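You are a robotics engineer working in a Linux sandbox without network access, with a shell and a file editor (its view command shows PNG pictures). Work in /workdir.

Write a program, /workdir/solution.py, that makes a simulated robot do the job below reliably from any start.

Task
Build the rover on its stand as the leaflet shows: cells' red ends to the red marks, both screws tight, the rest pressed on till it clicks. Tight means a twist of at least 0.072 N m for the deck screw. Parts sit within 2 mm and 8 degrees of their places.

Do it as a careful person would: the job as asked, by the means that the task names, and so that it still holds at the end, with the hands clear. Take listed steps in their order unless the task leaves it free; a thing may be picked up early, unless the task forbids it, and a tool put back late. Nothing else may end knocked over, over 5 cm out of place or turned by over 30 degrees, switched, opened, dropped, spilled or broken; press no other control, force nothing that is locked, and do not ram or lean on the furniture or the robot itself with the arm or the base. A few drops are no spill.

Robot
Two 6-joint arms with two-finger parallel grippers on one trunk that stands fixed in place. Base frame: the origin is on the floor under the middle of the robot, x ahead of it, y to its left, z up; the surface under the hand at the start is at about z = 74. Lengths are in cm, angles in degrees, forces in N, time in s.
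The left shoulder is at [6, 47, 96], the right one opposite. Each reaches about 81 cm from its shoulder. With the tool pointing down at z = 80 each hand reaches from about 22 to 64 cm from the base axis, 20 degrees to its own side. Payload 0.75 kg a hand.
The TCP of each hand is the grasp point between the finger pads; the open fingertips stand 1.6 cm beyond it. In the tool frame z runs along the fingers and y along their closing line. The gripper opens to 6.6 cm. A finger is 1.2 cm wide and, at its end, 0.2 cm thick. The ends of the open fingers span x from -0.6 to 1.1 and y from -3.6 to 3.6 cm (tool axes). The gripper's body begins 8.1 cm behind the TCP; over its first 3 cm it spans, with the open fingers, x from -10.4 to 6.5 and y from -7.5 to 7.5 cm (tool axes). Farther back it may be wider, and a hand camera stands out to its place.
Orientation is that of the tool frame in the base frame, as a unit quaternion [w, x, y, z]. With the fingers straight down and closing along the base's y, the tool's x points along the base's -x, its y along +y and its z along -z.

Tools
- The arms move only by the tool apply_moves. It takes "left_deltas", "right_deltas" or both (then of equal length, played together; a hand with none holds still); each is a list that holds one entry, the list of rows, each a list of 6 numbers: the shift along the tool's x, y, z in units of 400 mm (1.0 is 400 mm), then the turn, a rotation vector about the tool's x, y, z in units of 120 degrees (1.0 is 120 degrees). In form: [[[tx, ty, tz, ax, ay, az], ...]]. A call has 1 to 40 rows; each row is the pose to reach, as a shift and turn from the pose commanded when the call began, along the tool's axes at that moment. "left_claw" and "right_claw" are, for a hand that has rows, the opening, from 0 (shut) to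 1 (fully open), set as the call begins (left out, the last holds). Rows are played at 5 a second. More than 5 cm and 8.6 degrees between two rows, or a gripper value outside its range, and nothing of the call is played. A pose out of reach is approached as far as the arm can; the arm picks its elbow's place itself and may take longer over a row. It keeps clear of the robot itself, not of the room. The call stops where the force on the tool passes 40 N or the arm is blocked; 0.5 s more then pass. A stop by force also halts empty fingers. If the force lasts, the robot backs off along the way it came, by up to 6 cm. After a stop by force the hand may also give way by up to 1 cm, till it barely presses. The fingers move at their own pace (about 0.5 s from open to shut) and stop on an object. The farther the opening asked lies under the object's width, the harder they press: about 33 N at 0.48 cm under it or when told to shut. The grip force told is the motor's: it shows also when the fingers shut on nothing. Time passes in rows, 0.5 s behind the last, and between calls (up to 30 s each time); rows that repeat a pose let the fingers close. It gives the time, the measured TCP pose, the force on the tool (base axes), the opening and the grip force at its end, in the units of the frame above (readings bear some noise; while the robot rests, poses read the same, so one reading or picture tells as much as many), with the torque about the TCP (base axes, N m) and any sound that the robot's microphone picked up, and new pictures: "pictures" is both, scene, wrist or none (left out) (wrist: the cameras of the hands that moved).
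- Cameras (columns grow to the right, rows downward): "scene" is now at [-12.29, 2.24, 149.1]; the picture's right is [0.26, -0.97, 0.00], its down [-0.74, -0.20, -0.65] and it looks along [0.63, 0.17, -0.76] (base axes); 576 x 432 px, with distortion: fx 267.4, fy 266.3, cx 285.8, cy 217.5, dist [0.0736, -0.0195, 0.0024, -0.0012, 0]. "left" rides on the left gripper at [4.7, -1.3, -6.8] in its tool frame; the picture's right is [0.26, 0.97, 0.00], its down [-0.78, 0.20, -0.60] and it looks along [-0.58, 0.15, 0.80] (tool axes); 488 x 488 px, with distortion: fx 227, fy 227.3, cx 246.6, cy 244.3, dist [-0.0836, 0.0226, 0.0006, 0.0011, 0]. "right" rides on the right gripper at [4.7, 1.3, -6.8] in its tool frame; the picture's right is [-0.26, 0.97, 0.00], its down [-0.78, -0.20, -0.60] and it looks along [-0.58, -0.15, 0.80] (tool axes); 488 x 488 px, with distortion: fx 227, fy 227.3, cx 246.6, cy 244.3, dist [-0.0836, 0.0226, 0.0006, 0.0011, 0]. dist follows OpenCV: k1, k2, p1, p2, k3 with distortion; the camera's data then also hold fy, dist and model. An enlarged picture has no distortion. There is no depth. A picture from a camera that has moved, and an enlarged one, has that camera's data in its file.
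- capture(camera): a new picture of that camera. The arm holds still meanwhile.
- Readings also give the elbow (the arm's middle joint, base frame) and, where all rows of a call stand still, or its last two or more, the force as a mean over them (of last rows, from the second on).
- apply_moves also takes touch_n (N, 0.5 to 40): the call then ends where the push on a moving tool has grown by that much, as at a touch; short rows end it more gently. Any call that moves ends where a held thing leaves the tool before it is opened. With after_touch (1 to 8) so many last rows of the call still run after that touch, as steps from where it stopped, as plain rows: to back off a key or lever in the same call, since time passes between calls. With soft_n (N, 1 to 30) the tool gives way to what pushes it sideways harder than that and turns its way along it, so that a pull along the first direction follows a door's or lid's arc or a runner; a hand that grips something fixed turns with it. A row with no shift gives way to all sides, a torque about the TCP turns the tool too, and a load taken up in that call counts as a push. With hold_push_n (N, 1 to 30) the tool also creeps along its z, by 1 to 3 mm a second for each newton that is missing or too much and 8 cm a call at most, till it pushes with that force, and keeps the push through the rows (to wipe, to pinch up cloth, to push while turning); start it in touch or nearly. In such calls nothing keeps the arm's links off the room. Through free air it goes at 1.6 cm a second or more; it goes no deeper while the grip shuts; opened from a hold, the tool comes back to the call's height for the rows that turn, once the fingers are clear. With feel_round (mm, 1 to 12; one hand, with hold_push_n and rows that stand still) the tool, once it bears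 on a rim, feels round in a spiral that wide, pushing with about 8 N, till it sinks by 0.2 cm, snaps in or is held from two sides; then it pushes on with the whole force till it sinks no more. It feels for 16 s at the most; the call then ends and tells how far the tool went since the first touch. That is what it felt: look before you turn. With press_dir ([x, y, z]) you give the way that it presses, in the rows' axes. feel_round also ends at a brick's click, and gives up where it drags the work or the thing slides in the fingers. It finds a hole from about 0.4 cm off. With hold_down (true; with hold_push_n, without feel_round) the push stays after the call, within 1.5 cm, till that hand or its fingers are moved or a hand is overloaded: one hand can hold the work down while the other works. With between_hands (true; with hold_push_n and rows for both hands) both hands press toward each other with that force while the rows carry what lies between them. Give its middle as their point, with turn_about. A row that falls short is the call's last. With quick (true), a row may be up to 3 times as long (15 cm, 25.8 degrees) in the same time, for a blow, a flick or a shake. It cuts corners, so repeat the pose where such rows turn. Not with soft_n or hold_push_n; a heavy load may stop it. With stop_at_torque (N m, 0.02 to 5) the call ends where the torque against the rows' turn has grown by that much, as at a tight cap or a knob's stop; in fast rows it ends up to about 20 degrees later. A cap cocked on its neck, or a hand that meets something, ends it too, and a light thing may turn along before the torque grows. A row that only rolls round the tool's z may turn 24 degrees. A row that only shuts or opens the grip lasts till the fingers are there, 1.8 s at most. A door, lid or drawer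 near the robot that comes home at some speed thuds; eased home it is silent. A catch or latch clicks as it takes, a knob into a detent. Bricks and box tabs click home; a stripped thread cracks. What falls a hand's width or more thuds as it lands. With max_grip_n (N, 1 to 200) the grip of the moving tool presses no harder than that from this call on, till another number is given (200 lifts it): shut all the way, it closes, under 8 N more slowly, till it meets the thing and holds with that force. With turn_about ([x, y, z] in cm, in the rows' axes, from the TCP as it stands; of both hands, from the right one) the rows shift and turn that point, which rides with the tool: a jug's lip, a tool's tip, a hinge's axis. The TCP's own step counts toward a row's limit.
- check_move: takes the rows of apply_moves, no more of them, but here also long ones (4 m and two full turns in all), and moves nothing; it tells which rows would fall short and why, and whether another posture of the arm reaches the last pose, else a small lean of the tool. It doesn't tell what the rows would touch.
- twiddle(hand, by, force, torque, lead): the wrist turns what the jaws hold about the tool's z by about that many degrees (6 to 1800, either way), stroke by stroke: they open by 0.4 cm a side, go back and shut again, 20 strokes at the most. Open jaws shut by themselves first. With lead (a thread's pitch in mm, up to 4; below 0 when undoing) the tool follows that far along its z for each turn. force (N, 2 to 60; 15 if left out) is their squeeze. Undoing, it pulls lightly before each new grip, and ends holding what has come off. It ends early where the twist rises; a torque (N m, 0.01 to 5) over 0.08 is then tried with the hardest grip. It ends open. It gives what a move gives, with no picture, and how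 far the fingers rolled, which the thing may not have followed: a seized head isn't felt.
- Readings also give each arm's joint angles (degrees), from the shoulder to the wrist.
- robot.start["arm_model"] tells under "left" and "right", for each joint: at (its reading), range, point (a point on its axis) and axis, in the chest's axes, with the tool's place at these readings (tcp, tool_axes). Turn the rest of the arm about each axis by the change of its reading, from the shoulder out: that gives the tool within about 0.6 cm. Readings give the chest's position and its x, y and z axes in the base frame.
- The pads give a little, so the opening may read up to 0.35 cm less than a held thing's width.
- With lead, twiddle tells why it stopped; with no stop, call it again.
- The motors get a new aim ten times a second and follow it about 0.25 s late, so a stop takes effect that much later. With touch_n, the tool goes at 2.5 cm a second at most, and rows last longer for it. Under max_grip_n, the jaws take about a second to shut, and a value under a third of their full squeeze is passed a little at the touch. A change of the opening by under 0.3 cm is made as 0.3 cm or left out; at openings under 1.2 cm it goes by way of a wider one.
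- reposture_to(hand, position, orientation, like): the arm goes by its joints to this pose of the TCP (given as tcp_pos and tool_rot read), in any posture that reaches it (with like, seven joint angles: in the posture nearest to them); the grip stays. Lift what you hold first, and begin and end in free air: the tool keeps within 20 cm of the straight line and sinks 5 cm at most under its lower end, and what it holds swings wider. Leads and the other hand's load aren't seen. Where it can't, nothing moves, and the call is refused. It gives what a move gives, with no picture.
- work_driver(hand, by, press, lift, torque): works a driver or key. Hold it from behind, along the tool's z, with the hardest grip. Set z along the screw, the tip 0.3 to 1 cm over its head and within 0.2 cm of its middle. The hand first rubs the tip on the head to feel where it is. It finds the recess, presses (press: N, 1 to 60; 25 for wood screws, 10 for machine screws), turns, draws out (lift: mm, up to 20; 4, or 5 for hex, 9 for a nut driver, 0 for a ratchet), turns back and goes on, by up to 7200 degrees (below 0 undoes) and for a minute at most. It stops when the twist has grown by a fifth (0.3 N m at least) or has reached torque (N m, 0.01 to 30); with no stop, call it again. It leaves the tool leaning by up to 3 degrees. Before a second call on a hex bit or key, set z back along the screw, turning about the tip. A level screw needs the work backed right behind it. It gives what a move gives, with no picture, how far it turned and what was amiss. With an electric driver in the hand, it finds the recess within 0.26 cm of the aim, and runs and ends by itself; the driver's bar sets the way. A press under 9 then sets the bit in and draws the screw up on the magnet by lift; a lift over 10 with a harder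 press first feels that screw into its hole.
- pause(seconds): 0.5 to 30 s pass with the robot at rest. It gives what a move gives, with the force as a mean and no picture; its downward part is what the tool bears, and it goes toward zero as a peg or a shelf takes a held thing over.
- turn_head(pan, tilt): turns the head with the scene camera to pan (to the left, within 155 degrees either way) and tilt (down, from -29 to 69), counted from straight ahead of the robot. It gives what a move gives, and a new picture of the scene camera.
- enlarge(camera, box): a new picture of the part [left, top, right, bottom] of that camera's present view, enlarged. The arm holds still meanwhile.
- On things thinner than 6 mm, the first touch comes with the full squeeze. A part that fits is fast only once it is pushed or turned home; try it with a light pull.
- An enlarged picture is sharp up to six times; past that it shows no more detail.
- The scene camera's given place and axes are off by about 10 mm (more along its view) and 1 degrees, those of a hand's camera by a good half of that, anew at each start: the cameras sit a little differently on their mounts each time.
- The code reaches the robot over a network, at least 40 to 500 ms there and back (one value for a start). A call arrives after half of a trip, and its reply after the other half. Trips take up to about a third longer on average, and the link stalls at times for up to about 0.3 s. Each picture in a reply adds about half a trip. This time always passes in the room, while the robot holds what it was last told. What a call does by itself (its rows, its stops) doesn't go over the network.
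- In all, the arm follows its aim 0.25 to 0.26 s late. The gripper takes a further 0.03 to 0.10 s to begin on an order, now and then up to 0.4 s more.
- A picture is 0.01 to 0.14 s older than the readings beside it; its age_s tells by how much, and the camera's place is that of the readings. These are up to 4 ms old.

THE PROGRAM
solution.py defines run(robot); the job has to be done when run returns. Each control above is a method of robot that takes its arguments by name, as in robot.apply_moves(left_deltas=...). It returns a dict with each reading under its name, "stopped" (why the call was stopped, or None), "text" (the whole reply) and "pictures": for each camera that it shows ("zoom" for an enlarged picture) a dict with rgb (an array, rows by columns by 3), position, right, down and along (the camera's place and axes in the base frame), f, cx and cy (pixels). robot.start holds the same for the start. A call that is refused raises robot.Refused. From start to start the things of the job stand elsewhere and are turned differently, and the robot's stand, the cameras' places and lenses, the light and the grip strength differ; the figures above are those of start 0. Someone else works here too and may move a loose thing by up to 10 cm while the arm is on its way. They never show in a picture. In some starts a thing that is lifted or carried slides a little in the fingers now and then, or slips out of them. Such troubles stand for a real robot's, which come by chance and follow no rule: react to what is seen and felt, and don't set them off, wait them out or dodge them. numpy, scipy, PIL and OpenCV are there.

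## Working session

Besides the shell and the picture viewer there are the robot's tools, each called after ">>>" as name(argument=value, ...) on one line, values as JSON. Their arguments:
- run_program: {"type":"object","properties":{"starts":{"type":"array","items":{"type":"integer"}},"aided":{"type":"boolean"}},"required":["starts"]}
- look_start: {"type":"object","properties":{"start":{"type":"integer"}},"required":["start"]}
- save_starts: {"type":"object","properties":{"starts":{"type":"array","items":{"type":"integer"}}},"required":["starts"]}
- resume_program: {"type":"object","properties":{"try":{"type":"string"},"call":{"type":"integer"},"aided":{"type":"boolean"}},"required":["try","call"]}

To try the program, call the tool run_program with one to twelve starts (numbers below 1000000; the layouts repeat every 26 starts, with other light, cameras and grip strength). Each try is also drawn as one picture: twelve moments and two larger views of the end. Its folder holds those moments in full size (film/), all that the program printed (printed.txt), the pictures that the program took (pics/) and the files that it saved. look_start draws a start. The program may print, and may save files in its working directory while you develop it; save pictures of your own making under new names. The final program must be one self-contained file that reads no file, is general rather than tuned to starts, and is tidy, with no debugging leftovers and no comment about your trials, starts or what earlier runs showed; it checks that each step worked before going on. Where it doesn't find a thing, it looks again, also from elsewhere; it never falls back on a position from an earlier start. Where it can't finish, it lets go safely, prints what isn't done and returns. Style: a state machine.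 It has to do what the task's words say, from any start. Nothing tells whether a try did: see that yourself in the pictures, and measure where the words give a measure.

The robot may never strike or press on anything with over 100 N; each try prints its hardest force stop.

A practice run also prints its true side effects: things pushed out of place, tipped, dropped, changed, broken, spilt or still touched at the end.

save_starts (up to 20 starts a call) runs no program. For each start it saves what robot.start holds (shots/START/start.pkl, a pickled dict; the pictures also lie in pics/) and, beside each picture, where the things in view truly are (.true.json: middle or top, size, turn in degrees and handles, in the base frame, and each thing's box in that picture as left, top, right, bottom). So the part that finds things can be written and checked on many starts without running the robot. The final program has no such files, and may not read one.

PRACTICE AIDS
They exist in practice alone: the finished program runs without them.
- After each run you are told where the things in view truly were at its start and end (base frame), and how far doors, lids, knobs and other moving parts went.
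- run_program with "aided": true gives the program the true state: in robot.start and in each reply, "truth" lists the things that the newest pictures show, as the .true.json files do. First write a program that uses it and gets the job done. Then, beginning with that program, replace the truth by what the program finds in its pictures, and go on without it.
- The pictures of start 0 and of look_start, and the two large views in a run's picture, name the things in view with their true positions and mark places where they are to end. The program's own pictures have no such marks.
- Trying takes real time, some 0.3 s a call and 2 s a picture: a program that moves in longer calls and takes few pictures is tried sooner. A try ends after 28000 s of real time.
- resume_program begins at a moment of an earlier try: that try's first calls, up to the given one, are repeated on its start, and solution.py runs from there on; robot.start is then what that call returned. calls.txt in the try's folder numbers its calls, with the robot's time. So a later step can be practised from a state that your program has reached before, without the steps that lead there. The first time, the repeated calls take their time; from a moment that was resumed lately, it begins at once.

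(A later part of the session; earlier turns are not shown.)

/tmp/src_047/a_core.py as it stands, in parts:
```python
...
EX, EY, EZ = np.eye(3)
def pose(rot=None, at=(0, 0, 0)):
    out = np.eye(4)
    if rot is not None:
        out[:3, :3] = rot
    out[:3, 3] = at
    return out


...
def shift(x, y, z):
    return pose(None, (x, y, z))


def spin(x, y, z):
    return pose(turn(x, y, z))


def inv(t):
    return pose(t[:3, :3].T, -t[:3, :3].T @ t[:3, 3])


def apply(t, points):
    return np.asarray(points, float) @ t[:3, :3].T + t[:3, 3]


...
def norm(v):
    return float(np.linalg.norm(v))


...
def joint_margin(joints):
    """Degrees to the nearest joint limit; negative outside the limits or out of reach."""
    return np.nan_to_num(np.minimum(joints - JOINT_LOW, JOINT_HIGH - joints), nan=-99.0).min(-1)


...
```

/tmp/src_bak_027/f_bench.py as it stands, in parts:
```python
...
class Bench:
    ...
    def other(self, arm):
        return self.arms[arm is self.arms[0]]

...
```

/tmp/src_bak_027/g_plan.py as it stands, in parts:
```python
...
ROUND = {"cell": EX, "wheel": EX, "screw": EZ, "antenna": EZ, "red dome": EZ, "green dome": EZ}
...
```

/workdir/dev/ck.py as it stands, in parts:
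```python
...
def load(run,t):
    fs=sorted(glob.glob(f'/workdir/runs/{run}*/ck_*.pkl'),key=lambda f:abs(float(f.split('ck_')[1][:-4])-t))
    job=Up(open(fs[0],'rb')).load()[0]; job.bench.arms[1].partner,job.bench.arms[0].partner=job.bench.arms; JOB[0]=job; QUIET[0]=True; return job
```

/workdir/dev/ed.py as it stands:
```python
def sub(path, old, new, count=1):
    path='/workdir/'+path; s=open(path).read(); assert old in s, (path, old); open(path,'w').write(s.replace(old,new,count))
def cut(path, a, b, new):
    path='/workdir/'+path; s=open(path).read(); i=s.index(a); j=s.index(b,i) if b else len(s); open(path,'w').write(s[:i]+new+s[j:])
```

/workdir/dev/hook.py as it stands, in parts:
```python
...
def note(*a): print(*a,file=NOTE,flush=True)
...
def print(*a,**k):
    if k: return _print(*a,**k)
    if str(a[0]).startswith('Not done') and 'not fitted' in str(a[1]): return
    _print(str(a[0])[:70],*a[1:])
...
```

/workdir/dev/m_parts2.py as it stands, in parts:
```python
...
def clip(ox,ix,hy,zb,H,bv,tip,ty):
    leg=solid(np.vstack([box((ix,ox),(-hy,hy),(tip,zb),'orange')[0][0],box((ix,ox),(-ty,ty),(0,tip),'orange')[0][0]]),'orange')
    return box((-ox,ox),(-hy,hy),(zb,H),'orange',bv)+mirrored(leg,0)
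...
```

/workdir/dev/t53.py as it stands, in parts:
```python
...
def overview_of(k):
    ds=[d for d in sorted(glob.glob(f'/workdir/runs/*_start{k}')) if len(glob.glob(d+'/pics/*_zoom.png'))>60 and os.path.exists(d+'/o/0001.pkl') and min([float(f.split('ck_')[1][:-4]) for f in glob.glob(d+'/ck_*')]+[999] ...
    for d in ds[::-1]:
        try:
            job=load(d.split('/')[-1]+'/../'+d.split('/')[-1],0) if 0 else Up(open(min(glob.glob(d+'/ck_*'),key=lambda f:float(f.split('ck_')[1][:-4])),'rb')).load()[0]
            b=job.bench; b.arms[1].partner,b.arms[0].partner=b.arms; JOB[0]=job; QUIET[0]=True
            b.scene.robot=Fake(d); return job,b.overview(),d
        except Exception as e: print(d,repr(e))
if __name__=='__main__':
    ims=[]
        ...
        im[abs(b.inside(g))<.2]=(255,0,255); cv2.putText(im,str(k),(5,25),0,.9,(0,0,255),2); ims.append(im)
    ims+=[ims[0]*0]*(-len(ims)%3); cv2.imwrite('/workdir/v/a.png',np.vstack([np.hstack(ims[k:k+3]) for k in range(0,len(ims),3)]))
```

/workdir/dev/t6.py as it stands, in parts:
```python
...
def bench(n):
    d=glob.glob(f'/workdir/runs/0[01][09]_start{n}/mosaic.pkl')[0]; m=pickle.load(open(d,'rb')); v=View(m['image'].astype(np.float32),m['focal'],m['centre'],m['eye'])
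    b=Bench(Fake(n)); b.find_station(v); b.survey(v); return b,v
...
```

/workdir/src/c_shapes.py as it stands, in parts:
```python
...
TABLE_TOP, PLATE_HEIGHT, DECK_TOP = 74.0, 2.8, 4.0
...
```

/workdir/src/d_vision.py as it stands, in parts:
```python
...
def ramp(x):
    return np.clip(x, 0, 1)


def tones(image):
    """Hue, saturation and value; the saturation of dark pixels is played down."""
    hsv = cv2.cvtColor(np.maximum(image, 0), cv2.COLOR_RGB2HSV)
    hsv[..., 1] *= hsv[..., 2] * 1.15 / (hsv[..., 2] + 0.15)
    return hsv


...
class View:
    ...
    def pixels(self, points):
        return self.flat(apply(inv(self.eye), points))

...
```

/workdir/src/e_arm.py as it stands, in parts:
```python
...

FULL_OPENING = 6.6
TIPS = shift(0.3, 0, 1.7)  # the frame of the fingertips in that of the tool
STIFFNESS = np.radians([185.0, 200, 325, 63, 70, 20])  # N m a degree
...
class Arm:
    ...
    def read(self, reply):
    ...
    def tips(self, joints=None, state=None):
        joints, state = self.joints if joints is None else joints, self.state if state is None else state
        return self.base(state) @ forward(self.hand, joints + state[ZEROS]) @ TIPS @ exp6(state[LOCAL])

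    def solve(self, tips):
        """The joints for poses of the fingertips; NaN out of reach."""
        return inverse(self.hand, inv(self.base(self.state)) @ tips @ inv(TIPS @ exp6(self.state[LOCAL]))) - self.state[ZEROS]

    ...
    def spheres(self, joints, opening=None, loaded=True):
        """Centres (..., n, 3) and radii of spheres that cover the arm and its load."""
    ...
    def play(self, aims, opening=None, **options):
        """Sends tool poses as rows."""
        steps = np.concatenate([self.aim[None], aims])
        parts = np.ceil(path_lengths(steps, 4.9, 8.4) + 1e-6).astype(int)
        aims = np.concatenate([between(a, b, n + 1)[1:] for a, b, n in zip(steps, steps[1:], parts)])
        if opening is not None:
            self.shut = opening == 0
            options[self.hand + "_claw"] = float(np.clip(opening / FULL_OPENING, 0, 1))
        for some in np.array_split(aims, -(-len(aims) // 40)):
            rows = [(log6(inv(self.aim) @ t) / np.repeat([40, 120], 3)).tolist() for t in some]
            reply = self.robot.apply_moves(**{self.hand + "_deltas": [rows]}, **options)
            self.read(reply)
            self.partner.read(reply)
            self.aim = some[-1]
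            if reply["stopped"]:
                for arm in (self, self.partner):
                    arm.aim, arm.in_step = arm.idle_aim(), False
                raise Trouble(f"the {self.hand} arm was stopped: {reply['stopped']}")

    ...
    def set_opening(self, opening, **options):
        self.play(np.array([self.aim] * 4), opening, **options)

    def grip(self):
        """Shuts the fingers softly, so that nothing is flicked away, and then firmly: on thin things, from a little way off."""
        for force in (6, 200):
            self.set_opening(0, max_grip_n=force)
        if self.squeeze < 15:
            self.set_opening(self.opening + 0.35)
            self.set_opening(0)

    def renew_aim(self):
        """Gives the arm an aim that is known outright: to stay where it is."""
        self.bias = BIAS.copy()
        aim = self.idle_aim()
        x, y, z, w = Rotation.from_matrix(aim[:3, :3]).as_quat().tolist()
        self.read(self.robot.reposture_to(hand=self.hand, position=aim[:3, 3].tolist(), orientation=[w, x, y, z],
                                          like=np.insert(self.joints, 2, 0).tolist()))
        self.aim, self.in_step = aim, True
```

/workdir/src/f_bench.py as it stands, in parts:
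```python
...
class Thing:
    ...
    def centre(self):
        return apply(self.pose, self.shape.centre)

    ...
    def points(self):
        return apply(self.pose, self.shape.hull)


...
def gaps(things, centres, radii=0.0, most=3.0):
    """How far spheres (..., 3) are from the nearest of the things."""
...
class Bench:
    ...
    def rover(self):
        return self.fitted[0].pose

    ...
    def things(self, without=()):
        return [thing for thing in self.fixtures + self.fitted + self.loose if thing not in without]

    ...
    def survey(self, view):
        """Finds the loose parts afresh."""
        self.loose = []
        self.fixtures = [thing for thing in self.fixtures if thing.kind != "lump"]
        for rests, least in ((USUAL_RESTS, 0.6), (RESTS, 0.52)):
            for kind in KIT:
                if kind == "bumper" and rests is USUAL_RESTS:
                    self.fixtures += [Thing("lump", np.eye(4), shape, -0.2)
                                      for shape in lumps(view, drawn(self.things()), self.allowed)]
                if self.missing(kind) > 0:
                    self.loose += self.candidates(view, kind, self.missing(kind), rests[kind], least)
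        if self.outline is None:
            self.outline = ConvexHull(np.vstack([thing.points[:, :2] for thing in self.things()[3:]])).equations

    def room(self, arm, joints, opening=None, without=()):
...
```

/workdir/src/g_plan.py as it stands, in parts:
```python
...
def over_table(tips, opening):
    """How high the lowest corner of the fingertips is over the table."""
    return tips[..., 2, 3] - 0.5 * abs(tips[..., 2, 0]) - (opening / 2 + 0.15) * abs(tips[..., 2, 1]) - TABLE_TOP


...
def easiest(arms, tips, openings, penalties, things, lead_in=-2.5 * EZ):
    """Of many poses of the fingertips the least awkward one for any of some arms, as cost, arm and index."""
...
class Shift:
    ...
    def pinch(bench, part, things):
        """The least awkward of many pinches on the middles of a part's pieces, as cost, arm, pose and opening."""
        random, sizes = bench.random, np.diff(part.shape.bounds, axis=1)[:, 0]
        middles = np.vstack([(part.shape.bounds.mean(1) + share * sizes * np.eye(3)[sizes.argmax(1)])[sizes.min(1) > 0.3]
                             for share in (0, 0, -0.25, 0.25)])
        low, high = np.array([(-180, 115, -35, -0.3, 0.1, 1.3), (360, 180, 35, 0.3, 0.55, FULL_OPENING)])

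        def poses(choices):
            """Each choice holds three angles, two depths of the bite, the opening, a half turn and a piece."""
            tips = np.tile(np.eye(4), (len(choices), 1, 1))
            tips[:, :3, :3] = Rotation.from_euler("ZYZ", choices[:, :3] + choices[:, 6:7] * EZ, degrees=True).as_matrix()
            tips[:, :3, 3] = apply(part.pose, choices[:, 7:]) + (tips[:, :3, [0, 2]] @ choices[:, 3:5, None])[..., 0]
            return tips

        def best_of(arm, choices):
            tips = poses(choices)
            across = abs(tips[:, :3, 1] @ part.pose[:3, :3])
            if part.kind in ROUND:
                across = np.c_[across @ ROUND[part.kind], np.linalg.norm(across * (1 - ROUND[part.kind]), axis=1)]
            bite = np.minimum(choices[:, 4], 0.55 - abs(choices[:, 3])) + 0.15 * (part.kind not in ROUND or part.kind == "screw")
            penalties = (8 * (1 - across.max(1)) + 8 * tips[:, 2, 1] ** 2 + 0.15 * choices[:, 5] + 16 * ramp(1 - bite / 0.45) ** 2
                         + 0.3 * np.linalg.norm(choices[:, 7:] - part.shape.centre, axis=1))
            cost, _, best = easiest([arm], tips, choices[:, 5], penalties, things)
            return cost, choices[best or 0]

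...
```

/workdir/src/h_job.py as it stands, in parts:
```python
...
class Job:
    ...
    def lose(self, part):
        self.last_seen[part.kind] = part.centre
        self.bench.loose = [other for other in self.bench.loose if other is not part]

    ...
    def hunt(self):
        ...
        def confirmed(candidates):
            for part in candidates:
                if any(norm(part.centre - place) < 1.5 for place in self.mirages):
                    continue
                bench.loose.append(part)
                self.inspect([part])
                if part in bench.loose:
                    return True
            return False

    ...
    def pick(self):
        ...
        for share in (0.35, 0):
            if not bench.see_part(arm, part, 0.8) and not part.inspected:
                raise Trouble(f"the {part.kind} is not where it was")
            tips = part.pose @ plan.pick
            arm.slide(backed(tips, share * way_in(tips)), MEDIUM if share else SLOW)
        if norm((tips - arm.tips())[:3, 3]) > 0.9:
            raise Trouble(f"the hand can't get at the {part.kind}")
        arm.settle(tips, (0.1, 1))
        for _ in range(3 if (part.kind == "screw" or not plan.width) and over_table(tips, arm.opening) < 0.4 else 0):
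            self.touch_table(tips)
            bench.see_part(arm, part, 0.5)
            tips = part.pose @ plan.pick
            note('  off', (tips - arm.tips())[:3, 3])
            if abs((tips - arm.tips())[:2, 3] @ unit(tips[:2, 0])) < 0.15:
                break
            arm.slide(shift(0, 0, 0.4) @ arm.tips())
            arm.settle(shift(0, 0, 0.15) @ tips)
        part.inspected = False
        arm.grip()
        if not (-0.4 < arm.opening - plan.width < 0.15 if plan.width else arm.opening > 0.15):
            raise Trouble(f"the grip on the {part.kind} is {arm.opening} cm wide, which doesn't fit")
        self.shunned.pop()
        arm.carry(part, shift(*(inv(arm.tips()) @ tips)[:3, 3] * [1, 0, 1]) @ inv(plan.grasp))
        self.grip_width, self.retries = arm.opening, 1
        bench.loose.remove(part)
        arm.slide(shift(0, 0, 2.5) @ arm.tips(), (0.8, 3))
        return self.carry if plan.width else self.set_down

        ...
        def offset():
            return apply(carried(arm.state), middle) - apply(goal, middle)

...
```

```bash
cd /workdir; cp -r src /tmp/src_057; cat >> src/d_vision.py <<'EOF'


def table_edges(view, middle, on_it):
    """The edges of the table that show before and beside a place on it, as rows of an outward normal and an offset."""
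    image, edges = cv2.GaussianBlur(view.image, (0, 0), 1), []
    for way, first in ((180, -25), (90, -35), (-90, -15)):
        found = []
        for t in (shift(*middle[:2], TABLE_TOP) @ spin(0, 0, way + yaw) for yaw in range(-10, 11)):
            out = np.sort(apply(inv(t), on_it)[:, 0])[-3] + np.arange(-1, 25, 0.3)
            grid = apply(t, np.dstack(np.meshgrid(out, first + np.arange(50), 0)))
            _, saturation, value = tones(cv2.remap(image, np.float32(view.pixels(grid)), None, cv2.INTER_LINEAR)).T
            drop = ramp((value[:-12] - np.maximum(value[3:-9], value[12:])) / 0.3) * (saturation[12:] < 0.3)
            best = drop.mean(1).argmax()
            found.append((drop[best].mean(), *t[:2, 0], -t[:2, 0] @ middle[:2] - out[best + 1]))
        edges += [max(found)[1:]] if max(found)[0] > 0.3 else []
        note(way, np.round(max(found), 2))
    return np.reshape(edges, (-1, 3))
EOF
python3 - <<'EOF'
exec(open('/workdir/dev/ed.py').read())
sub('src/f_bench.py','''            self.outline = ConvexHull(np.vstack([thing.points[:, :2] for thing in self.things()[3:]])).equations
''','''            edges = table_edges(view, self.rover[:3, 3], np.array([thing.centre for thing in self.loose + self.fixtures[3:7]]))
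            self.outline = np.vstack([ConvexHull(np.vstack([thing.points[:, :2] for thing in self.things()[3:]])).equations,
                                      edges + 4.5 * EZ])
''')
EOF
cat > dev/t54.py <<'EOF'
exec(open('/workdir/dev/t53.py').read().split("if __name__")[0])
ims=[]
for k in map(int,sys.argv[1:]):
    r=overview_of(k)
    if not r: continue
    job,v,d=r; b=job.bench; note=lambda *a: print(k,*a)
    e=table_edges(v,b.rover[:3,3],np.array([t.centre for t in b.loose+[b.holder,b.driver,b.fitted[0]]]))
    g=np.dstack(np.meshgrid(np.arange(75,-75,-.4),np.arange(90,10,-.4))[::-1]); g=np.dstack([g,np.full(g.shape[:2],74.)])
    im=cv2.remap(v.image,np.float32(v.pixels(g)),None,cv2.INTER_LINEAR); im=(np.clip(im/1.15,0,1)*255).astype(np.uint8)[...,::-1].copy()
    for q in e: im[abs(g[...,:2]@q[:2]+q[2])<.2]=(255,0,255)
    cv2.putText(im,str(k),(5,25),0,.9,(0,0,255),2); ims.append(im)
ims+=[ims[0]*0]*(-len(ims)%4); cv2.imwrite('/workdir/v/a.png',np.vstack([np.hstack(ims[k:k+4]) for k in range(0,len(ims),4)]))
EOF
python3 dev/t54.py 20 19 18 17 16 15 14 13 12 11 10 9 8 7 6 5 2>&1 | awk '{printf "%s | ", $0; if (NR%3==0) print ""}' | cut -c1-200
```

```text
20 180 [ 1.   -1.    0.02 15.75] | 20 90 [  0.09   0.12   0.99 -28.42] | 20 -90 [  0.36   0.    -1.   -49.57] | 
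19 180 [ 1.   -1.    0.02 15.7 ] | 19 90 [  0.09  -0.03   1.   -28.37] | 19 -90 [  0.43   0.02  -1.   -48.63] | 
18 180 [ 1.   -1.   -0.02 23.46] | 18 90 [  0.1   -0.17   0.98 -43.15] | 18 -90 [  0.64   0.    -1.   -23.07] | 
17 180 [ 1.   -1.    0.02 14.98] | 17 90 [  0.08   0.07   1.   -57.81] | 17 -90 [  0.32  -0.02  -1.   -28.56] | 
16 180 [ 1.   -1.    0.02 20.59] | 16 90 [  0.09   0.     1.   -55.85] | 16 -90 [  0.74   0.    -1.   -28.3 ] | 
15 180 [ 1.   -1.    0.   16.05] | 15 90 [  0.08  -0.14   0.99 -19.87] | 15 -90 [  0.37   0.02  -1.   -47.87] | 
14 180 [ 1.   -1.    0.02 26.81] | 14 90 [  0.09  -0.16   0.99 -23.21] | 14 -90 [  0.28  -0.03  -1.   -38.15] | 
13 180 [ 1.   -1.    0.   16.13] | 13 90 [  0.13  -0.17   0.98 -34.75] | 13 -90 [  0.26  -0.05  -1.   -35.25] | 
11 180 [ 1.   -1.   -0.02 28.3 ] | 11 90 [  0.07  -0.09   1.   -37.81] | 11 -90 [  0.21   0.09  -1.   -43.21] | 
10 180 [ 1.   -1.   -0.02 24.75] | 10 90 [  0.09   0.17   0.98 -40.1 ] | 10 -90 [  0.27   0.02  -1.   -33.71] | 
9 180 [ 1.   -1.   -0.02 14.68] | 9 90 [  0.1   -0.02   1.   -34.3 ] | 9 -90 [  0.3    0.    -1.   -38.59] | 
8 180 [ 1.   -1.    0.   15.79] | 8 90 [  0.09  -0.07   1.   -36.76] | 8 -90 [  0.7    0.02  -1.   -39.95] | 
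7 180 [ 1.   -1.   -0.02 22.9 ] | 7 90 [  0.11   0.17   0.98 -57.02] | 7 -90 [  0.3    0.    -1.   -32.42] | 
6 180 [ 1.   -1.   -0.02 24.75] | 6 90 [  0.1    0.16   0.99 -40.84] | 6 -90 [  0.32   0.    -1.   -30.62] | 
5 180 [ 1.   -1.    0.02 17.31] | 5 90 [  0.07   0.02   1.   -20.36] | 5 -90 [  0.45   0.02  -1.   -64.77] | 
```

View /workdir/v/a.png

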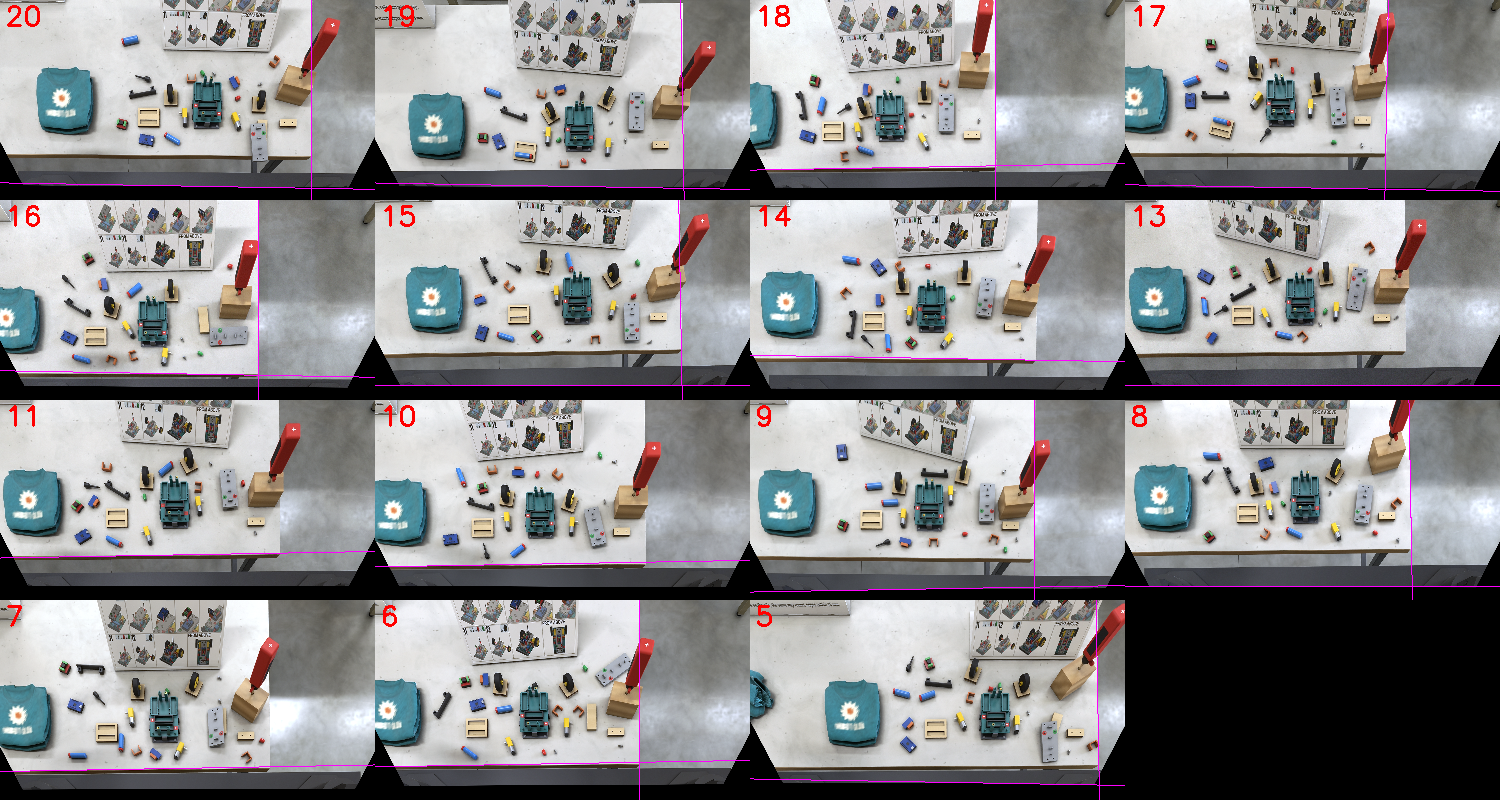

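```bash
cd /workdir; python3 - <<'EOF'
exec(open('/workdir/dev/ed.py').read())
sub('src/d_vision.py','''            drop = ramp((value[:-12] - np.maximum(value[3:-9], value[12:])) / 0.3) * (saturation[12:] < 0.3)
''','''            drop = ramp((value[:-12] - value[3:-9]) / 0.15 - 0.2) * (value[:-12] > 0.75) * (saturation[12:] < 0.3)
''')
EOF
python3 dev/t54.py 20 19 18 17 16 15 14 13 12 11 10 9 8 7 6 5 2>&1 | awk '{printf "%s | ", $0; if (NR%3==0) print ""}' | cut -c1-200
```

```text
20 180 [ 0.86 -1.    0.02 28.35] | 20 90 [  0.15   0.     1.   -19.66] | 20 -90 [  0.46   0.    -1.   -49.57] | 
19 180 [ 0.96 -1.   -0.02 22.23] | 19 90 [  0.12   0.17   0.98 -30.69] | 19 -90 [  0.54   0.02  -1.   -48.63] | 
18 180 [ 1.   -1.   -0.02 23.46] | 18 90 [  0.26  -0.09   1.   -48.05] | 18 -90 [  0.67   0.02  -1.   -24.08] | 
17 180 [ 1.   -1.    0.02 28.78] | 17 90 [  0.1   -0.07   1.   -43.1 ] | 17 -90 [  0.36  -0.02  -1.   -28.56] | 
16 180 [ 1.   -1.    0.02 20.59] | 16 90 [  0.16  -0.07   1.   -42.28] | 16 -90 [  0.78   0.    -1.   -28.3 ] | 
15 180 [ 1.   -1.   -0.02 30.23] | 15 90 [  0.18  -0.17   0.98 -18.19] | 15 -90 [  0.46   0.02  -1.   -47.87] | 
14 180 [ 1.   -1.    0.02 26.81] | 14 90 [  0.16  -0.17   0.98 -24.09] | 14 -90 [  0.38  -0.03  -1.   -38.15] | 
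13 180 [ 1.   -1.   -0.02 29.82] | 13 90 [  0.22  -0.12   0.99 -35.14] | 13 -90 [  0.32  -0.05  -1.   -35.25] | 
11 180 [ 1.   -1.   -0.02 28.6 ] | 11 90 [  0.08  -0.05   1.   -34.41] | 11 -90 [  0.24  -0.05  -1.   -35.09] | 
10 180 [ 1.   -1.   -0.02 24.75] | 10 90 [  0.21   0.17   0.98 -40.4 ] | 10 -90 [  0.35  -0.03  -1.   -31.78] | 
9 180 [ 1.   -1.    0.02 27.14] | 9 90 [  0.17  -0.17   0.98 -23.07] | 9 -90 [  0.35  -0.02  -1.   -37.76] | 
8 180 [ 1.   -1.   -0.02 30.53] | 8 90 [  0.11  -0.05   1.   -37.37] | 8 -90 [  0.73   0.02  -1.   -39.95] | 
7 180 [ 1.   -1.   -0.02 22.9 ] | 7 90 [  0.13  -0.17   0.98 -35.85] | 7 -90 [  0.35   0.    -1.   -32.42] | 
6 180 [ 1.   -1.   -0.02 24.75] | 6 90 [  0.21   0.02   1.   -39.42] | 6 -90 [  0.42   0.    -1.   -30.62] | 
5 180 [ 1.   -1.    0.   24.09] | 5 90 [  0.26   0.05   1.   -13.35] | 5 -90 [  0.56   0.    -1.   -64.11] | 
```

View /workdir/v/a.png

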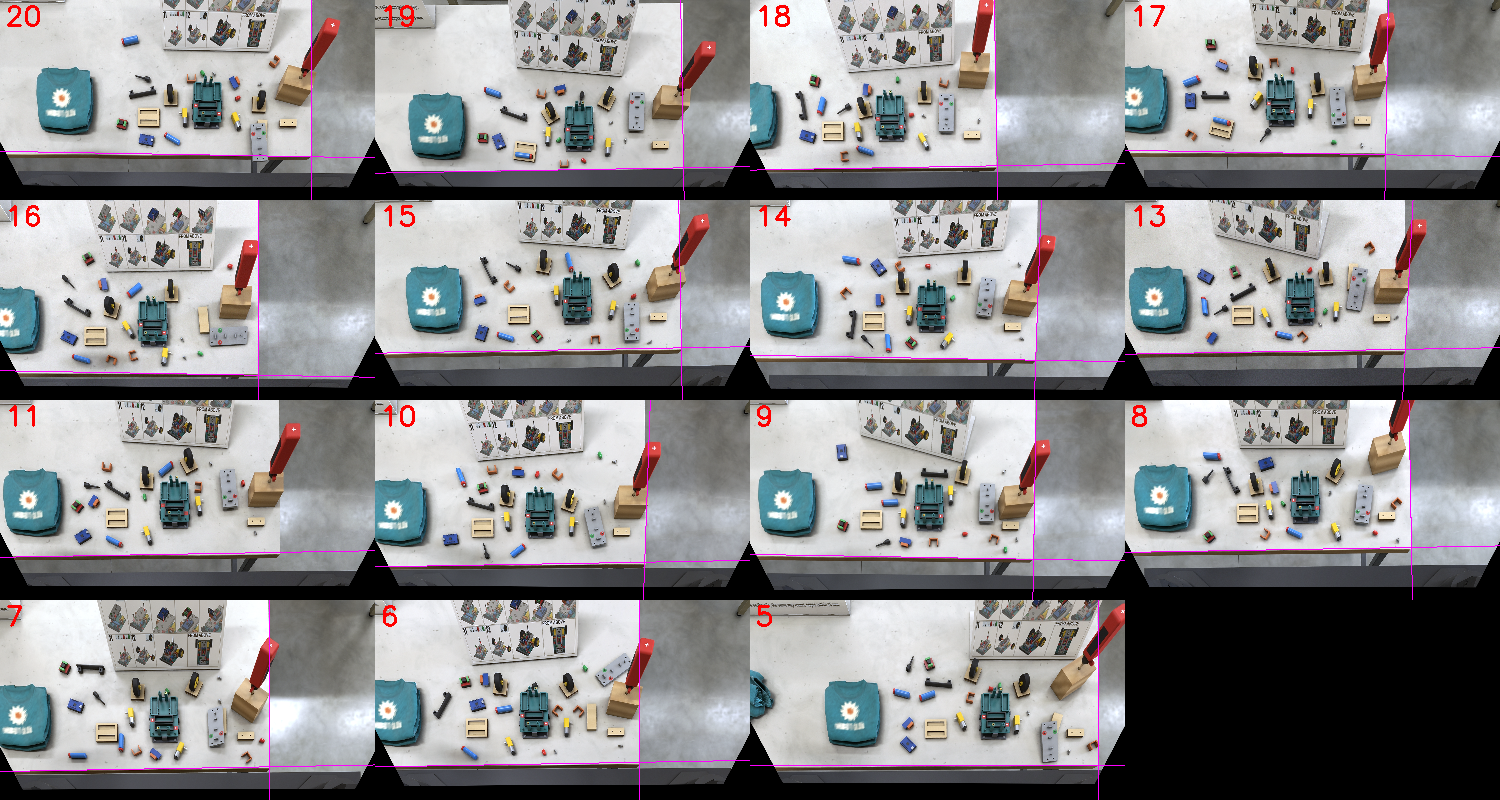

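```bash
cd /workdir; python3 - <<'EOF'
exec(open('/workdir/dev/ed.py').read())
cut('src/d_vision.py','def table_edges',None,'''def table_edges(view, middle, on_it):
    """The edges of the table that show before and beside a place on it, as rows of an outward normal and an offset."""
    image, edges = cv2.GaussianBlur(view.image, (0, 0), 1), []
    for way in (180, 90, -90):
        found = []
        for t in (shift(*middle[:2], TABLE_TOP) @ spin(0, 0, way + yaw) for yaw in range(-8, 9)):
            out = np.sort(apply(inv(t), on_it)[:, 0])[-3] + np.arange(-1, 25, 0.3)
            grid = apply(t, np.dstack(np.meshgrid(out, np.arange(-17, 18), 0)))
            _, saturation, value = tones(cv2.remap(image, np.float32(view.pixels(grid)), None, cv2.INTER_LINEAR)).T
            drop = (ramp((value[:-12] - value[3:-9]) / 0.1 - 0.4) * (value[:-12] > 0.72) * (saturation[12:] < 0.3)).mean(1)
            found.append((drop.max(), *t[:2, 0], -t[:2, 0] @ middle[:2] - out[drop.argmax() + 1]))
        edges += [max(found)[1:]] if max(found)[0] > 0.37 else []
        note(way, np.round(max(found), 2))
    return np.reshape(edges, (-1, 3))
''')
EOF
python3 dev/t54.py 20 19 18 17 16 15 14 13 12 11 10 9 8 7 6 5 2>&1 | awk '{printf "%s | ", $0; if (NR%3==0) print ""}' | cut -c1-200
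```

```text
20 180 [ 1.   -1.    0.02 28.65] | 20 90 [  0.21   0.     1.   -19.66] | 20 -90 [  0.71  -0.03  -1.   -47.88] | 
19 180 [ 1.   -1.   -0.02 22.23] | 19 90 [  0.15   0.03   1.   -26.18] | 19 -90 [  0.52  -0.02  -1.   -47.69] | 
18 180 [ 1.   -1.   -0.02 23.46] | 18 90 [  0.38  -0.09   1.   -48.05] | 18 -90 [  0.54   0.02  -1.   -24.08] | 
17 180 [ 1.   -1.    0.02 28.78] | 17 90 [  0.17  -0.12   0.99 -41.39] | 17 -90 [  0.44   0.    -1.   -29.42] | 
16 180 [ 1.   -1.    0.02 20.59] | 16 90 [  0.2    0.     1.   -44.75] | 16 -90 [  0.7   -0.02  -1.   -27.49] | 
15 180 [ 1.   -1.   -0.02 30.23] | 15 90 [  0.21   0.05   1.   -32.48] | 15 -90 [  0.66  -0.02  -1.   -46.72] | 
14 180 [ 1.   -1.    0.02 26.81] | 14 90 [  0.24  -0.07   1.   -29.21] | 14 -90 [  0.67  -0.03  -1.   -38.15] | 
13 180 [ 1.   -1.   -0.02 29.82] | 13 90 [  0.34  -0.12   0.99 -35.14] | 13 -90 [  0.46  -0.05  -1.   -35.25] | 
11 180 [ 1.   -1.    0.02 28.21] | 11 90 [  0.13  -0.05   1.   -39.51] | 11 -90 [  0.45  -0.05  -1.   -35.09] | 
10 180 [ 1.   -1.   -0.02 24.75] | 10 90 [  0.26  -0.1    0.99 -32.1 ] | 10 -90 [  0.58  -0.02  -1.   -32.63] | 
9 180 [ 1.   -1.    0.02 27.44] | 9 90 [  0.2    0.02   1.   -31.41] | 9 -90 [  0.44  -0.03  -1.   -36.92] | 
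8 180 [ 1.   -1.   -0.03 30.38] | 8 90 [  0.18  -0.05   1.   -37.37] | 8 -90 [  0.63   0.    -1.   -39.12] | 
7 180 [ 1.   -1.   -0.02 22.9 ] | 7 90 [  0.15   0.14   0.99 -56.86] | 7 -90 [  0.47   0.02  -1.   -33.16] | 
6 180 [ 1.   -1.   -0.02 24.75] | 6 90 [  0.3    0.02   1.   -39.42] | 6 -90 [  0.59  -0.02  -1.   -29.86] | 
5 180 [ 1.   -1.   -0.02 23.71] | 5 90 [  0.25   0.05   1.   -13.35] | 5 -90 [  0.65   0.02  -1.   -64.47] | 
```

```bash
cd /workdir; python3 - <<'EOF'
exec(open('/workdir/dev/ed.py').read())
sub('src/d_vision.py','''> 0.37 else []
        note(way, np.round(max(found), 2))
''','''> 0.4 else []
''')
cut('src/g_plan.py','''            bite = np.minimum(choices[:, 4]''','''            cost, _, best = easiest([arm], tips, choices[:, 5], penalties, things)''','''            bite = np.minimum(choices[:, 4], 0.55 - abs(choices[:, 3])) / (0.45 if part.kind in ROUND.keys() - {"screw"} else 0.3)
            jaws = tips[:, :3, 3] + np.linspace(-0.5, 0.5, 7)[:, None, None] * choices[:, 5:6] * tips[:, :3, 1]
            penalties = (8 * (1 - across.max(1)) + 8 * tips[:, 2, 1] ** 2 + 0.5 * (choices[:, 5] - 2)
                         + (20 if part.kind in ROUND else 7) * ramp(1 - bite) ** 2
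                         + 16 * (0.5 - gaps(neighbours, jaws, most=0.5).min(0))
                         + 0.3 * np.linalg.norm(choices[:, 7:] - part.shape.centre, axis=1))
''')
sub('src/g_plan.py','''        low, high = np.array([(-180, 115''','''        neighbours = [other for other in bench.loose if other is not part and other in things]
        low, high = np.array([(-180, 115''')
sub('src/h_job.py','''        for _ in range(3 if (part.kind == "screw" or not plan.width) and over_table(tips, arm.opening) < 0.4 else 0):
''','''        slippery = part.kind == "screw" or (part.kind in ROUND and not plan.width)
        for _ in range(3 if slippery and over_table(tips, arm.opening) < 0.4 else 0):
''')
sub('src/h_job.py','''        arm.grip()
        if not (-0.4 < arm.opening - plan.width < 0.15 if plan.width else arm.opening > 0.15):
''','''        arm.grip(firmly=bool(plan.width))
        if part.perched and arm.opening < 0.1:
            self.mirages.append(part.centre)
            self.lose(part)
        if not (-0.4 < arm.opening - plan.width < 0.15 if plan.width else arm.opening > 0.15):
''')
sub('src/h_job.py','''                if any(norm(part.centre - place) < 1.5 for place in self.mirages):
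''','''                known = self.mirages + [other.centre for other in bench.loose if other.kind == kind]
                if any(norm(part.centre - place) < 1.5 for place in known):
''')
cut('src/e_arm.py','    def grip(self):','    def renew_aim','''    def grip(self, firmly):
        """Shuts the fingers softly, so that nothing is flicked away, and then harder: on thin things, from a little way off."""
        self.set_opening(0, max_grip_n=6)
        self.set_opening(0, max_grip_n=FULL_GRIP if firmly else 11)
        if firmly and self.squeeze < 15:
            self.set_opening(self.opening + 0.35)
            self.set_opening(0)

''')
sub('src/e_arm.py','''            options[self.hand + "_claw"] = float(np.clip(opening / FULL_OPENING, 0, 1))
''','''            options = {"max_grip_n": FULL_GRIP, self.hand + "_claw": float(np.clip(opening / FULL_OPENING, 0, 1)), **options}
''')
sub('src/e_arm.py','FULL_OPENING = 6.6\n','FULL_OPENING, FULL_GRIP = 6.6, 200\n')
EOF
cat > dev/t55.py <<'EOF'
exec(open('/workdir/dev/ck.py').read())
job=load('057_start17',1085); b=job.bench; arm=b.arms[1]
print([(t.kind,t.centre.round(1)) for t in b.loose if t.kind=='screw'], b.holder.pose[:3,3], b.driver.points.min(0), b.driver.points.max(0), [ (t.kind,t.centre.round(1)) for t in b.fixtures if t.kind=='leaflet'])
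p=np.array([63.4,-16.4,74.35])
out=[]
for way in range(-60,100,10):
  for tilt in range(0,75,5):
    for roll in range(0,360,15):
        t=shift(*p)@spin(0,0,way)@spin(0,180-tilt,0)@spin(0,0,roll)
        if abs(t[2,1])>0.3: continue
        q=arm.solve(t)
        if not joint_margin(q)>0: continue
        c,r=arm.spheres(q,2.0); m=r>0
        gs={k:gaps([th],c[m],r[m],5.0) for k,th in (('drv',b.driver),('hold',b.holder),('leaf',b.fixtures[4]))}
        gs['tab']=c[m][:,2]-r[m]-74
        k=min(gs,key=lambda k:gs[k].min()); i=gs[k].argmin()
        out.append((gs[k].min(),way,tilt,roll,k,i,r[m][i],c[m][i].round(1),q.round(0),{k:round(v.min(),1) for k,v in gs.items()}))
out.sort(key=lambda o:-o[0])
for o in out[:14]: print(o)
EOF
python3 dev/t55.py 2>&1 | sed 's/np.float64//g; s/np.int64//g; s/array//g' | cut -c1-260
```

```text
[('screw', ([ 63.4, -16.4,  74.4]))] [ 54.32 -21.31  73.56] [ 51.19 -23.65  74.26] [ 56.58 -19.05  96.22] [('leaflet', ([77.9,  1.1, 87.4]))]
((-0.07502636909484872), 80, 35, 210, 'drv', (0), (1.35), ([ 56.1, -19.3,  83.9]), ([ 21.,  67.,  42.,  34.,  57., 132.]), {'drv': (-0.1), 'hold': (0.2), 'leaf': (2.1), 'tab': (2.1)})
((-0.08344075679779062), -10, 25, 180, 'drv', (12), (1.35), ([ 56.6, -22.1,  83. ]), ([  36.,   67.,   40.,  -24.,   58., -127.]), {'drv': (-0.1), 'hold': (0.0), 'leaf': (5.0), 'tab': (3.4)})
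((-0.19207120708830372), -10, 25, 165, 'hold', (16), (2.6), ([ 50.3, -16.3,  83. ]), ([  36.,   67.,   40.,  -24.,   57., -142.]), {'drv': (0.0), 'hold': (-0.2), 'leaf': (5.0), 'tab': (3.1)})
((-0.3611001160713898), -10, 25, 150, 'drv', (15), (2.4), ([ 52.8, -17.4,  84.9]), ([  36.,   67.,   41.,  -24.,   57., -157.]), {'drv': (-0.4), 'hold': (0.0), 'leaf': (4.8), 'tab': (2.9)})
((-0.42526382908935734), 80, 30, 210, 'drv', (37), (4.0), ([ 56.3, -26.8,  94.3]), ([ 22.,  69.,  37.,  26.,  61., 138.]), {'drv': (-0.4), 'hold': (0.1), 'leaf': (2.2), 'tab': (2.5)})
((-0.5253564476966859), -10, 25, 15, 'drv', (1), (1.35), ([ 55.7, -21.5,  82.5]), ([ 36.,  68.,  37., -23.,  59.,  67.]), {'drv': (-0.5), 'hold': (-0.4), 'leaf': (4.6), 'tab': (3.3)})
((-0.5339720606803895), 80, 35, 0, 'drv', (12), (1.35), ([ 55.9, -19.8,  83.6]), ([ 21.,  68.,  40.,  33.,  58., -77.]), {'drv': (-0.5), 'hold': (0.0), 'leaf': (2.3), 'tab': (2.9)})
((-0.572924828529358), -20, 30, 165, 'drv', (12), (1.35), ([ 56.5, -21.3,  83.3]), ([  38.,   69.,   37.,  -32.,   61., -127.]), {'drv': (-0.6), 'hold': (-0.1), 'leaf': (5.0), 'tab': (2.7)})
((-0.5865404524267972), 70, 35, 195, 'drv', (36), (4.0), ([ 58.4, -26. ,  91.9]), ([ 22.,  62.,  53.,  34.,  46., 123.]), {'drv': (-0.6), 'hold': (-0.5), 'leaf': (2.6), 'tab': (2.3)})
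((-0.6191613554954529), -10, 25, 345, 'hold', (22), (1.3), ([ 55.1, -17.5,  81.3]), ([ 36.,  68.,  36., -23.,  59.,  36.]), {'drv': (0.3), 'hold': (-0.6), 'leaf': (4.9), 'tab': (3.3)})
((-0.6248366117477417), -10, 25, 315, 'hold', (23), (1.3), ([ 55.1, -17.4,  81.3]), ([ 36.,  69.,  36., -23.,  60.,   7.]), {'drv': (0.3), 'hold': (-0.6), 'leaf': (4.3), 'tab': (2.9)})
((-0.6346897840499879), 80, 40, 195, 'drv', (0), (1.35), ([ 55.4, -21.4,  82.4]), ([ 19.,  67.,  46.,  41.,  54., 110.]), {'drv': (-0.6), 'hold': (-0.5), 'leaf': (2.2), 'tab': (1.6)})
((-0.6883758664131165), -10, 30, 180, 'hold', (28), (1.1), ([ 57.7, -18.3,  80.9]), ([  37.,   64.,   47.,  -31.,   51., -120.]), {'drv': (-0.3), 'hold': (-0.7), 'leaf': (5.0), 'tab': (3.1)})
((-0.6900427103042603), 80, 40, 15, 'drv', (13), (1.35), ([ 55.7, -21. ,  82.7]), ([ 20.,  67.,  44.,  40.,  55., -69.]), {'drv': (-0.7), 'hold': (-0.5), 'leaf': (2.2), 'tab': (2.2)})
```

```bash
cd /workdir; grep -n -i "driver\|holder\|handle\|\"bit\"" src/c_shapes.py | cut -c1-220; sed -n '/^def resting/,$p' src/c_shapes.py | cut -c1-200; python3 - <<'EOF'
import glob,json
f=sorted(glob.glob('/workdir/shots/*/pics/*scene.true.json')+glob.glob('/workdir/shots/*/*scene.true.json'))[0]
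j=json.load(open(f)); 
for t in (j if isinstance(j,list) else j.get('things',j)):
    s=json.dumps(t)
    if 'driver' in s or 'holder' in s: print(s[:700])
EOF
grep -n "take_driver" runs/057_start19/notes.txt | head -3
```

```text
110:    """The end of the electric driver's shaft, from the tip."""
115:def handle_solids():
164:          "wheel": wheel_solids(), "bit": bit_solids(), "handle": handle_solids(), "driver": bit_solids() + handle_solids(),
166:          "holder": box((-5.28, 5.28), (-3.5, 3.5), (0, 7.07), "wood") + spot(0.5, 7.07, "black"),
168:IN_HOLDER = shift(0, 0, 0.7)
169:SOLIDS["driver in holder"] = SOLIDS["holder"] + moved(IN_HOLDER, SOLIDS["driver"])
194:RESTS["holder"], RESTS["driver"], PROPPED["driver"] = [np.eye(4)], [IN_HOLDER], [IN_HOLDER]
def resting(kind, down, raised=0.0):
    """The pose of a part that lies on the face nearest to a direction, with its centre over the origin."""
    shape = SHAPES[kind]
    faces = ConvexHull(shape.points).equations
    face = faces[(faces[:, :3] @ unit(down)).argmax()]
    t = pose(Rotation.align_vectors([-EZ], [face[:3]])[0].as_matrix())
    return shift(*-apply(t, shape.centre)[:2], raised - face[3]) @ t


# For each kind of part: the colour to look for, and how it can lie. First come the ways in which the kit is laid out.
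LOOKS = {"motor": ("yellow", [-EZ, EZ], [-EX, EY]), "clip": ("orange", [EY], [-EZ, EZ, EX]), "cell": ("sky", [-EZ], []),
         "bumper": ("black", [-EZ], [(0, 0.2, 1), -EY, EY]), "deck": ("grey", [-EZ], []),
         "screw": ("glitter", [(0, 1, -0.2)], [EZ, -EZ]), "controller": ("navy", [-EZ], [EZ, EX, -EX]),
         "shield": ("green", [-EZ], [EZ, EX]), "sonar": ("navy", [(0, -1, -0.08)], [-EZ, (0, 1, 0.15)]),
         "red dome": ("red", [EY], [-EZ]), "green dome": ("green", [EY], [-EZ]), "antenna": ("black", [EY], [-EZ]),
         "wheel": ("black", [-EZ], [EX, (-1, 0, -0.25)])}
TABLE_RESTS = {kind: [(resting(kind, down), 0.0 if k < len(usual) else 0.5) for k, down in enumerate(usual + rare)]
               for kind, (_, usual, rare) in LOOKS.items()}
PROPPED = {"wheel": [resting("wheel", -EZ, 0.4)], "deck": [resting("deck", -EZ, 1.2)]}
USUAL_RESTS = {kind: [t for t, risk in rests if not risk] + PROPPED.get(kind, []) for kind, rests in TABLE_RESTS.items()}
RESTS = {kind: USUAL_RESTS[kind] + [t for t, risk in rests if risk] for kind, rests in TABLE_RESTS.items()}
RESTS["holder"], RESTS["driver"], PROPPED["driver"] = [np.eye(4)], [IN_HOLDER], [IN_HOLDER]
ROUND = {"cell": EX, "wheel": EX, "screw": EZ, "antenna": EZ, "red dome": EZ, "green dome": EZ}  # about these axes
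KIT = {"deck": 1, "wheel": 2, "motor": 2, "cell": 2, "controller": 1, "sonar": 1, "shield": 1, "clip": 2, "red dome": 1,
       "green dome": 1, "bumper": 1, "antenna": 1, "screw": 2}


def untwisted(kind, t, like):
    """The pose of a part that looks the same as a given one and is nearest to another."""
    axis = ROUND.get(kind, 0 * EZ)
    return t @ spin(*axis * (rotvec(inv(t) @ like) @ axis))


def laid(kind, t):
    """The pose nearest to a given one in which a part rests on the table."""
    middle = SHAPES[kind].centre
    x, y, z = apply(t, middle)
    rest = min(RESTS[kind], key=lambda r: angle_between(r[2, :3], t[2, :3]) + abs(apply(r, middle)[2] + TABLE_TOP - z))
    m = t[:3, :3] @ rest[:3, :3].T
    return shift(x, y, TABLE_TOP) @ spin(0, 0, np.degrees(np.arctan2(m[1, 0] - m[0, 1], m[0, 0] + m[1, 1]))) @ rest
341:take_driver t1385 w890 controller
```

```bash
cd /workdir; sed -n 108,124p src/c_shapes.py | cut -c1-200; ls shots | head -3; ls shots/$(ls shots | head -1) shots/$(ls shots | head -1)/pics; grep -l -i driver shots/*/pics/*.true.json | head -2; python3 - <<'EOF'
import glob,json,re
for f in sorted(glob.glob('/workdir/shots/*/pics/*.true.json'))[:12]:
    s=open(f).read()
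    for m in re.finditer(r'\{[^{}]*(driver|holder)[^{}]*(\{[^{}]*\})?[^{}]*\}',s): print(re.sub(r'\s+',' ',m.group(0))[:600])
    if 'driver' in s: break
EOF
sed -n 341,352p runs/057_start19/notes.txt | cut -c1-170
```

```text
def bit_solids():
    """The end of the electric driver's shaft, from the tip."""
    return (lathe([(0.08, 0), (0.25, 0.55), (0.3, 0.97), (0.3, 2.44)], "shiny", sides=12)
            + rod(0.335, (2.44, 4.0), "shiny", sides=16))


def handle_solids():
    body = solid([(x, y, 16.59 + side * (4.745 + 0.617 * np.cos(a))) for a in (0.05, 0.5, 1.0, 1.57) for side in (1, -1)
                  for x, y in rounded(*[1.477 + 0.617 * np.sin(a)] * 2, 0.617 * np.sin(a))], "red", 60)
    return (rod(0.335, (4.0, 8.64), "shiny", sides=16) + lathe([(0.69, 8.64), (1.44, 9.45), (1.44, 11.23)], "black")
            + body + mirrored(box((2.0, 2.104), (-1.294, 1.294), (12.62, 19.0), "black"), 0)
            + box((-0.43, 0.43), (-3.08, 0), (9.84, 10.73), "red", 0.1)
            + box((-0.43, 0.43), (0, 2.08), (9.84, 10.73), "green", 0.1))


def stand_solids():
0
1
10
shots/0:
pics
start.pkl

shots/0/pics:
000_left.json
000_left.png
000_left.true.json
000_right.json
000_right.png
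000_right.true.json
000_scene.json
000_scene.png
000_scene.true.json
take_driver t1385 w890 controller
   #196 driver 0.93 sh1.00 [-0.38  0.16  0.39  0.04  0.09 -0.08] n37 r2.5 0.2s
   #197 holder 0.97 sh0.47 [-0.36  0.19  0.2  -0.51  0.64 -0.07] n1 r1.0 0.1s
   #198 driver 0.93 sh0.92 [-0.   -0.04 -0.02 -0.03  0.12 -0.06] n1 r1.0 0.1s
   #199 holder 0.98 sh0.60 [ 0.1  -0.06 -0.17 -0.21 -0.07 -0.06] n1 r1.0 0.1s
   #200 driver 0.93 sh0.93 [ 0.05  0.    0.01  0.02 -0.24 -0.04] n1 r1.0 0.1s
   #201 holder 0.99 sh0.56 [ 0.07  0.02 -0.12 -0.33 -0.05 -0.01] n1 r1.0 0.1s
CK call 558
choose t1423 w910 controller
drive t1423 w910 controller
   #202 driver 0.92 sh0.84 [-0.06 -0.01 -0.14 -0.09 -0.33  0.16] n7 r1.0 0.1s
   #203 bit 0.05 sh0.46 [-0.6  -0.04  0.11 -0.11  3.79 -0.65] n7 r2.5 0.1s
```

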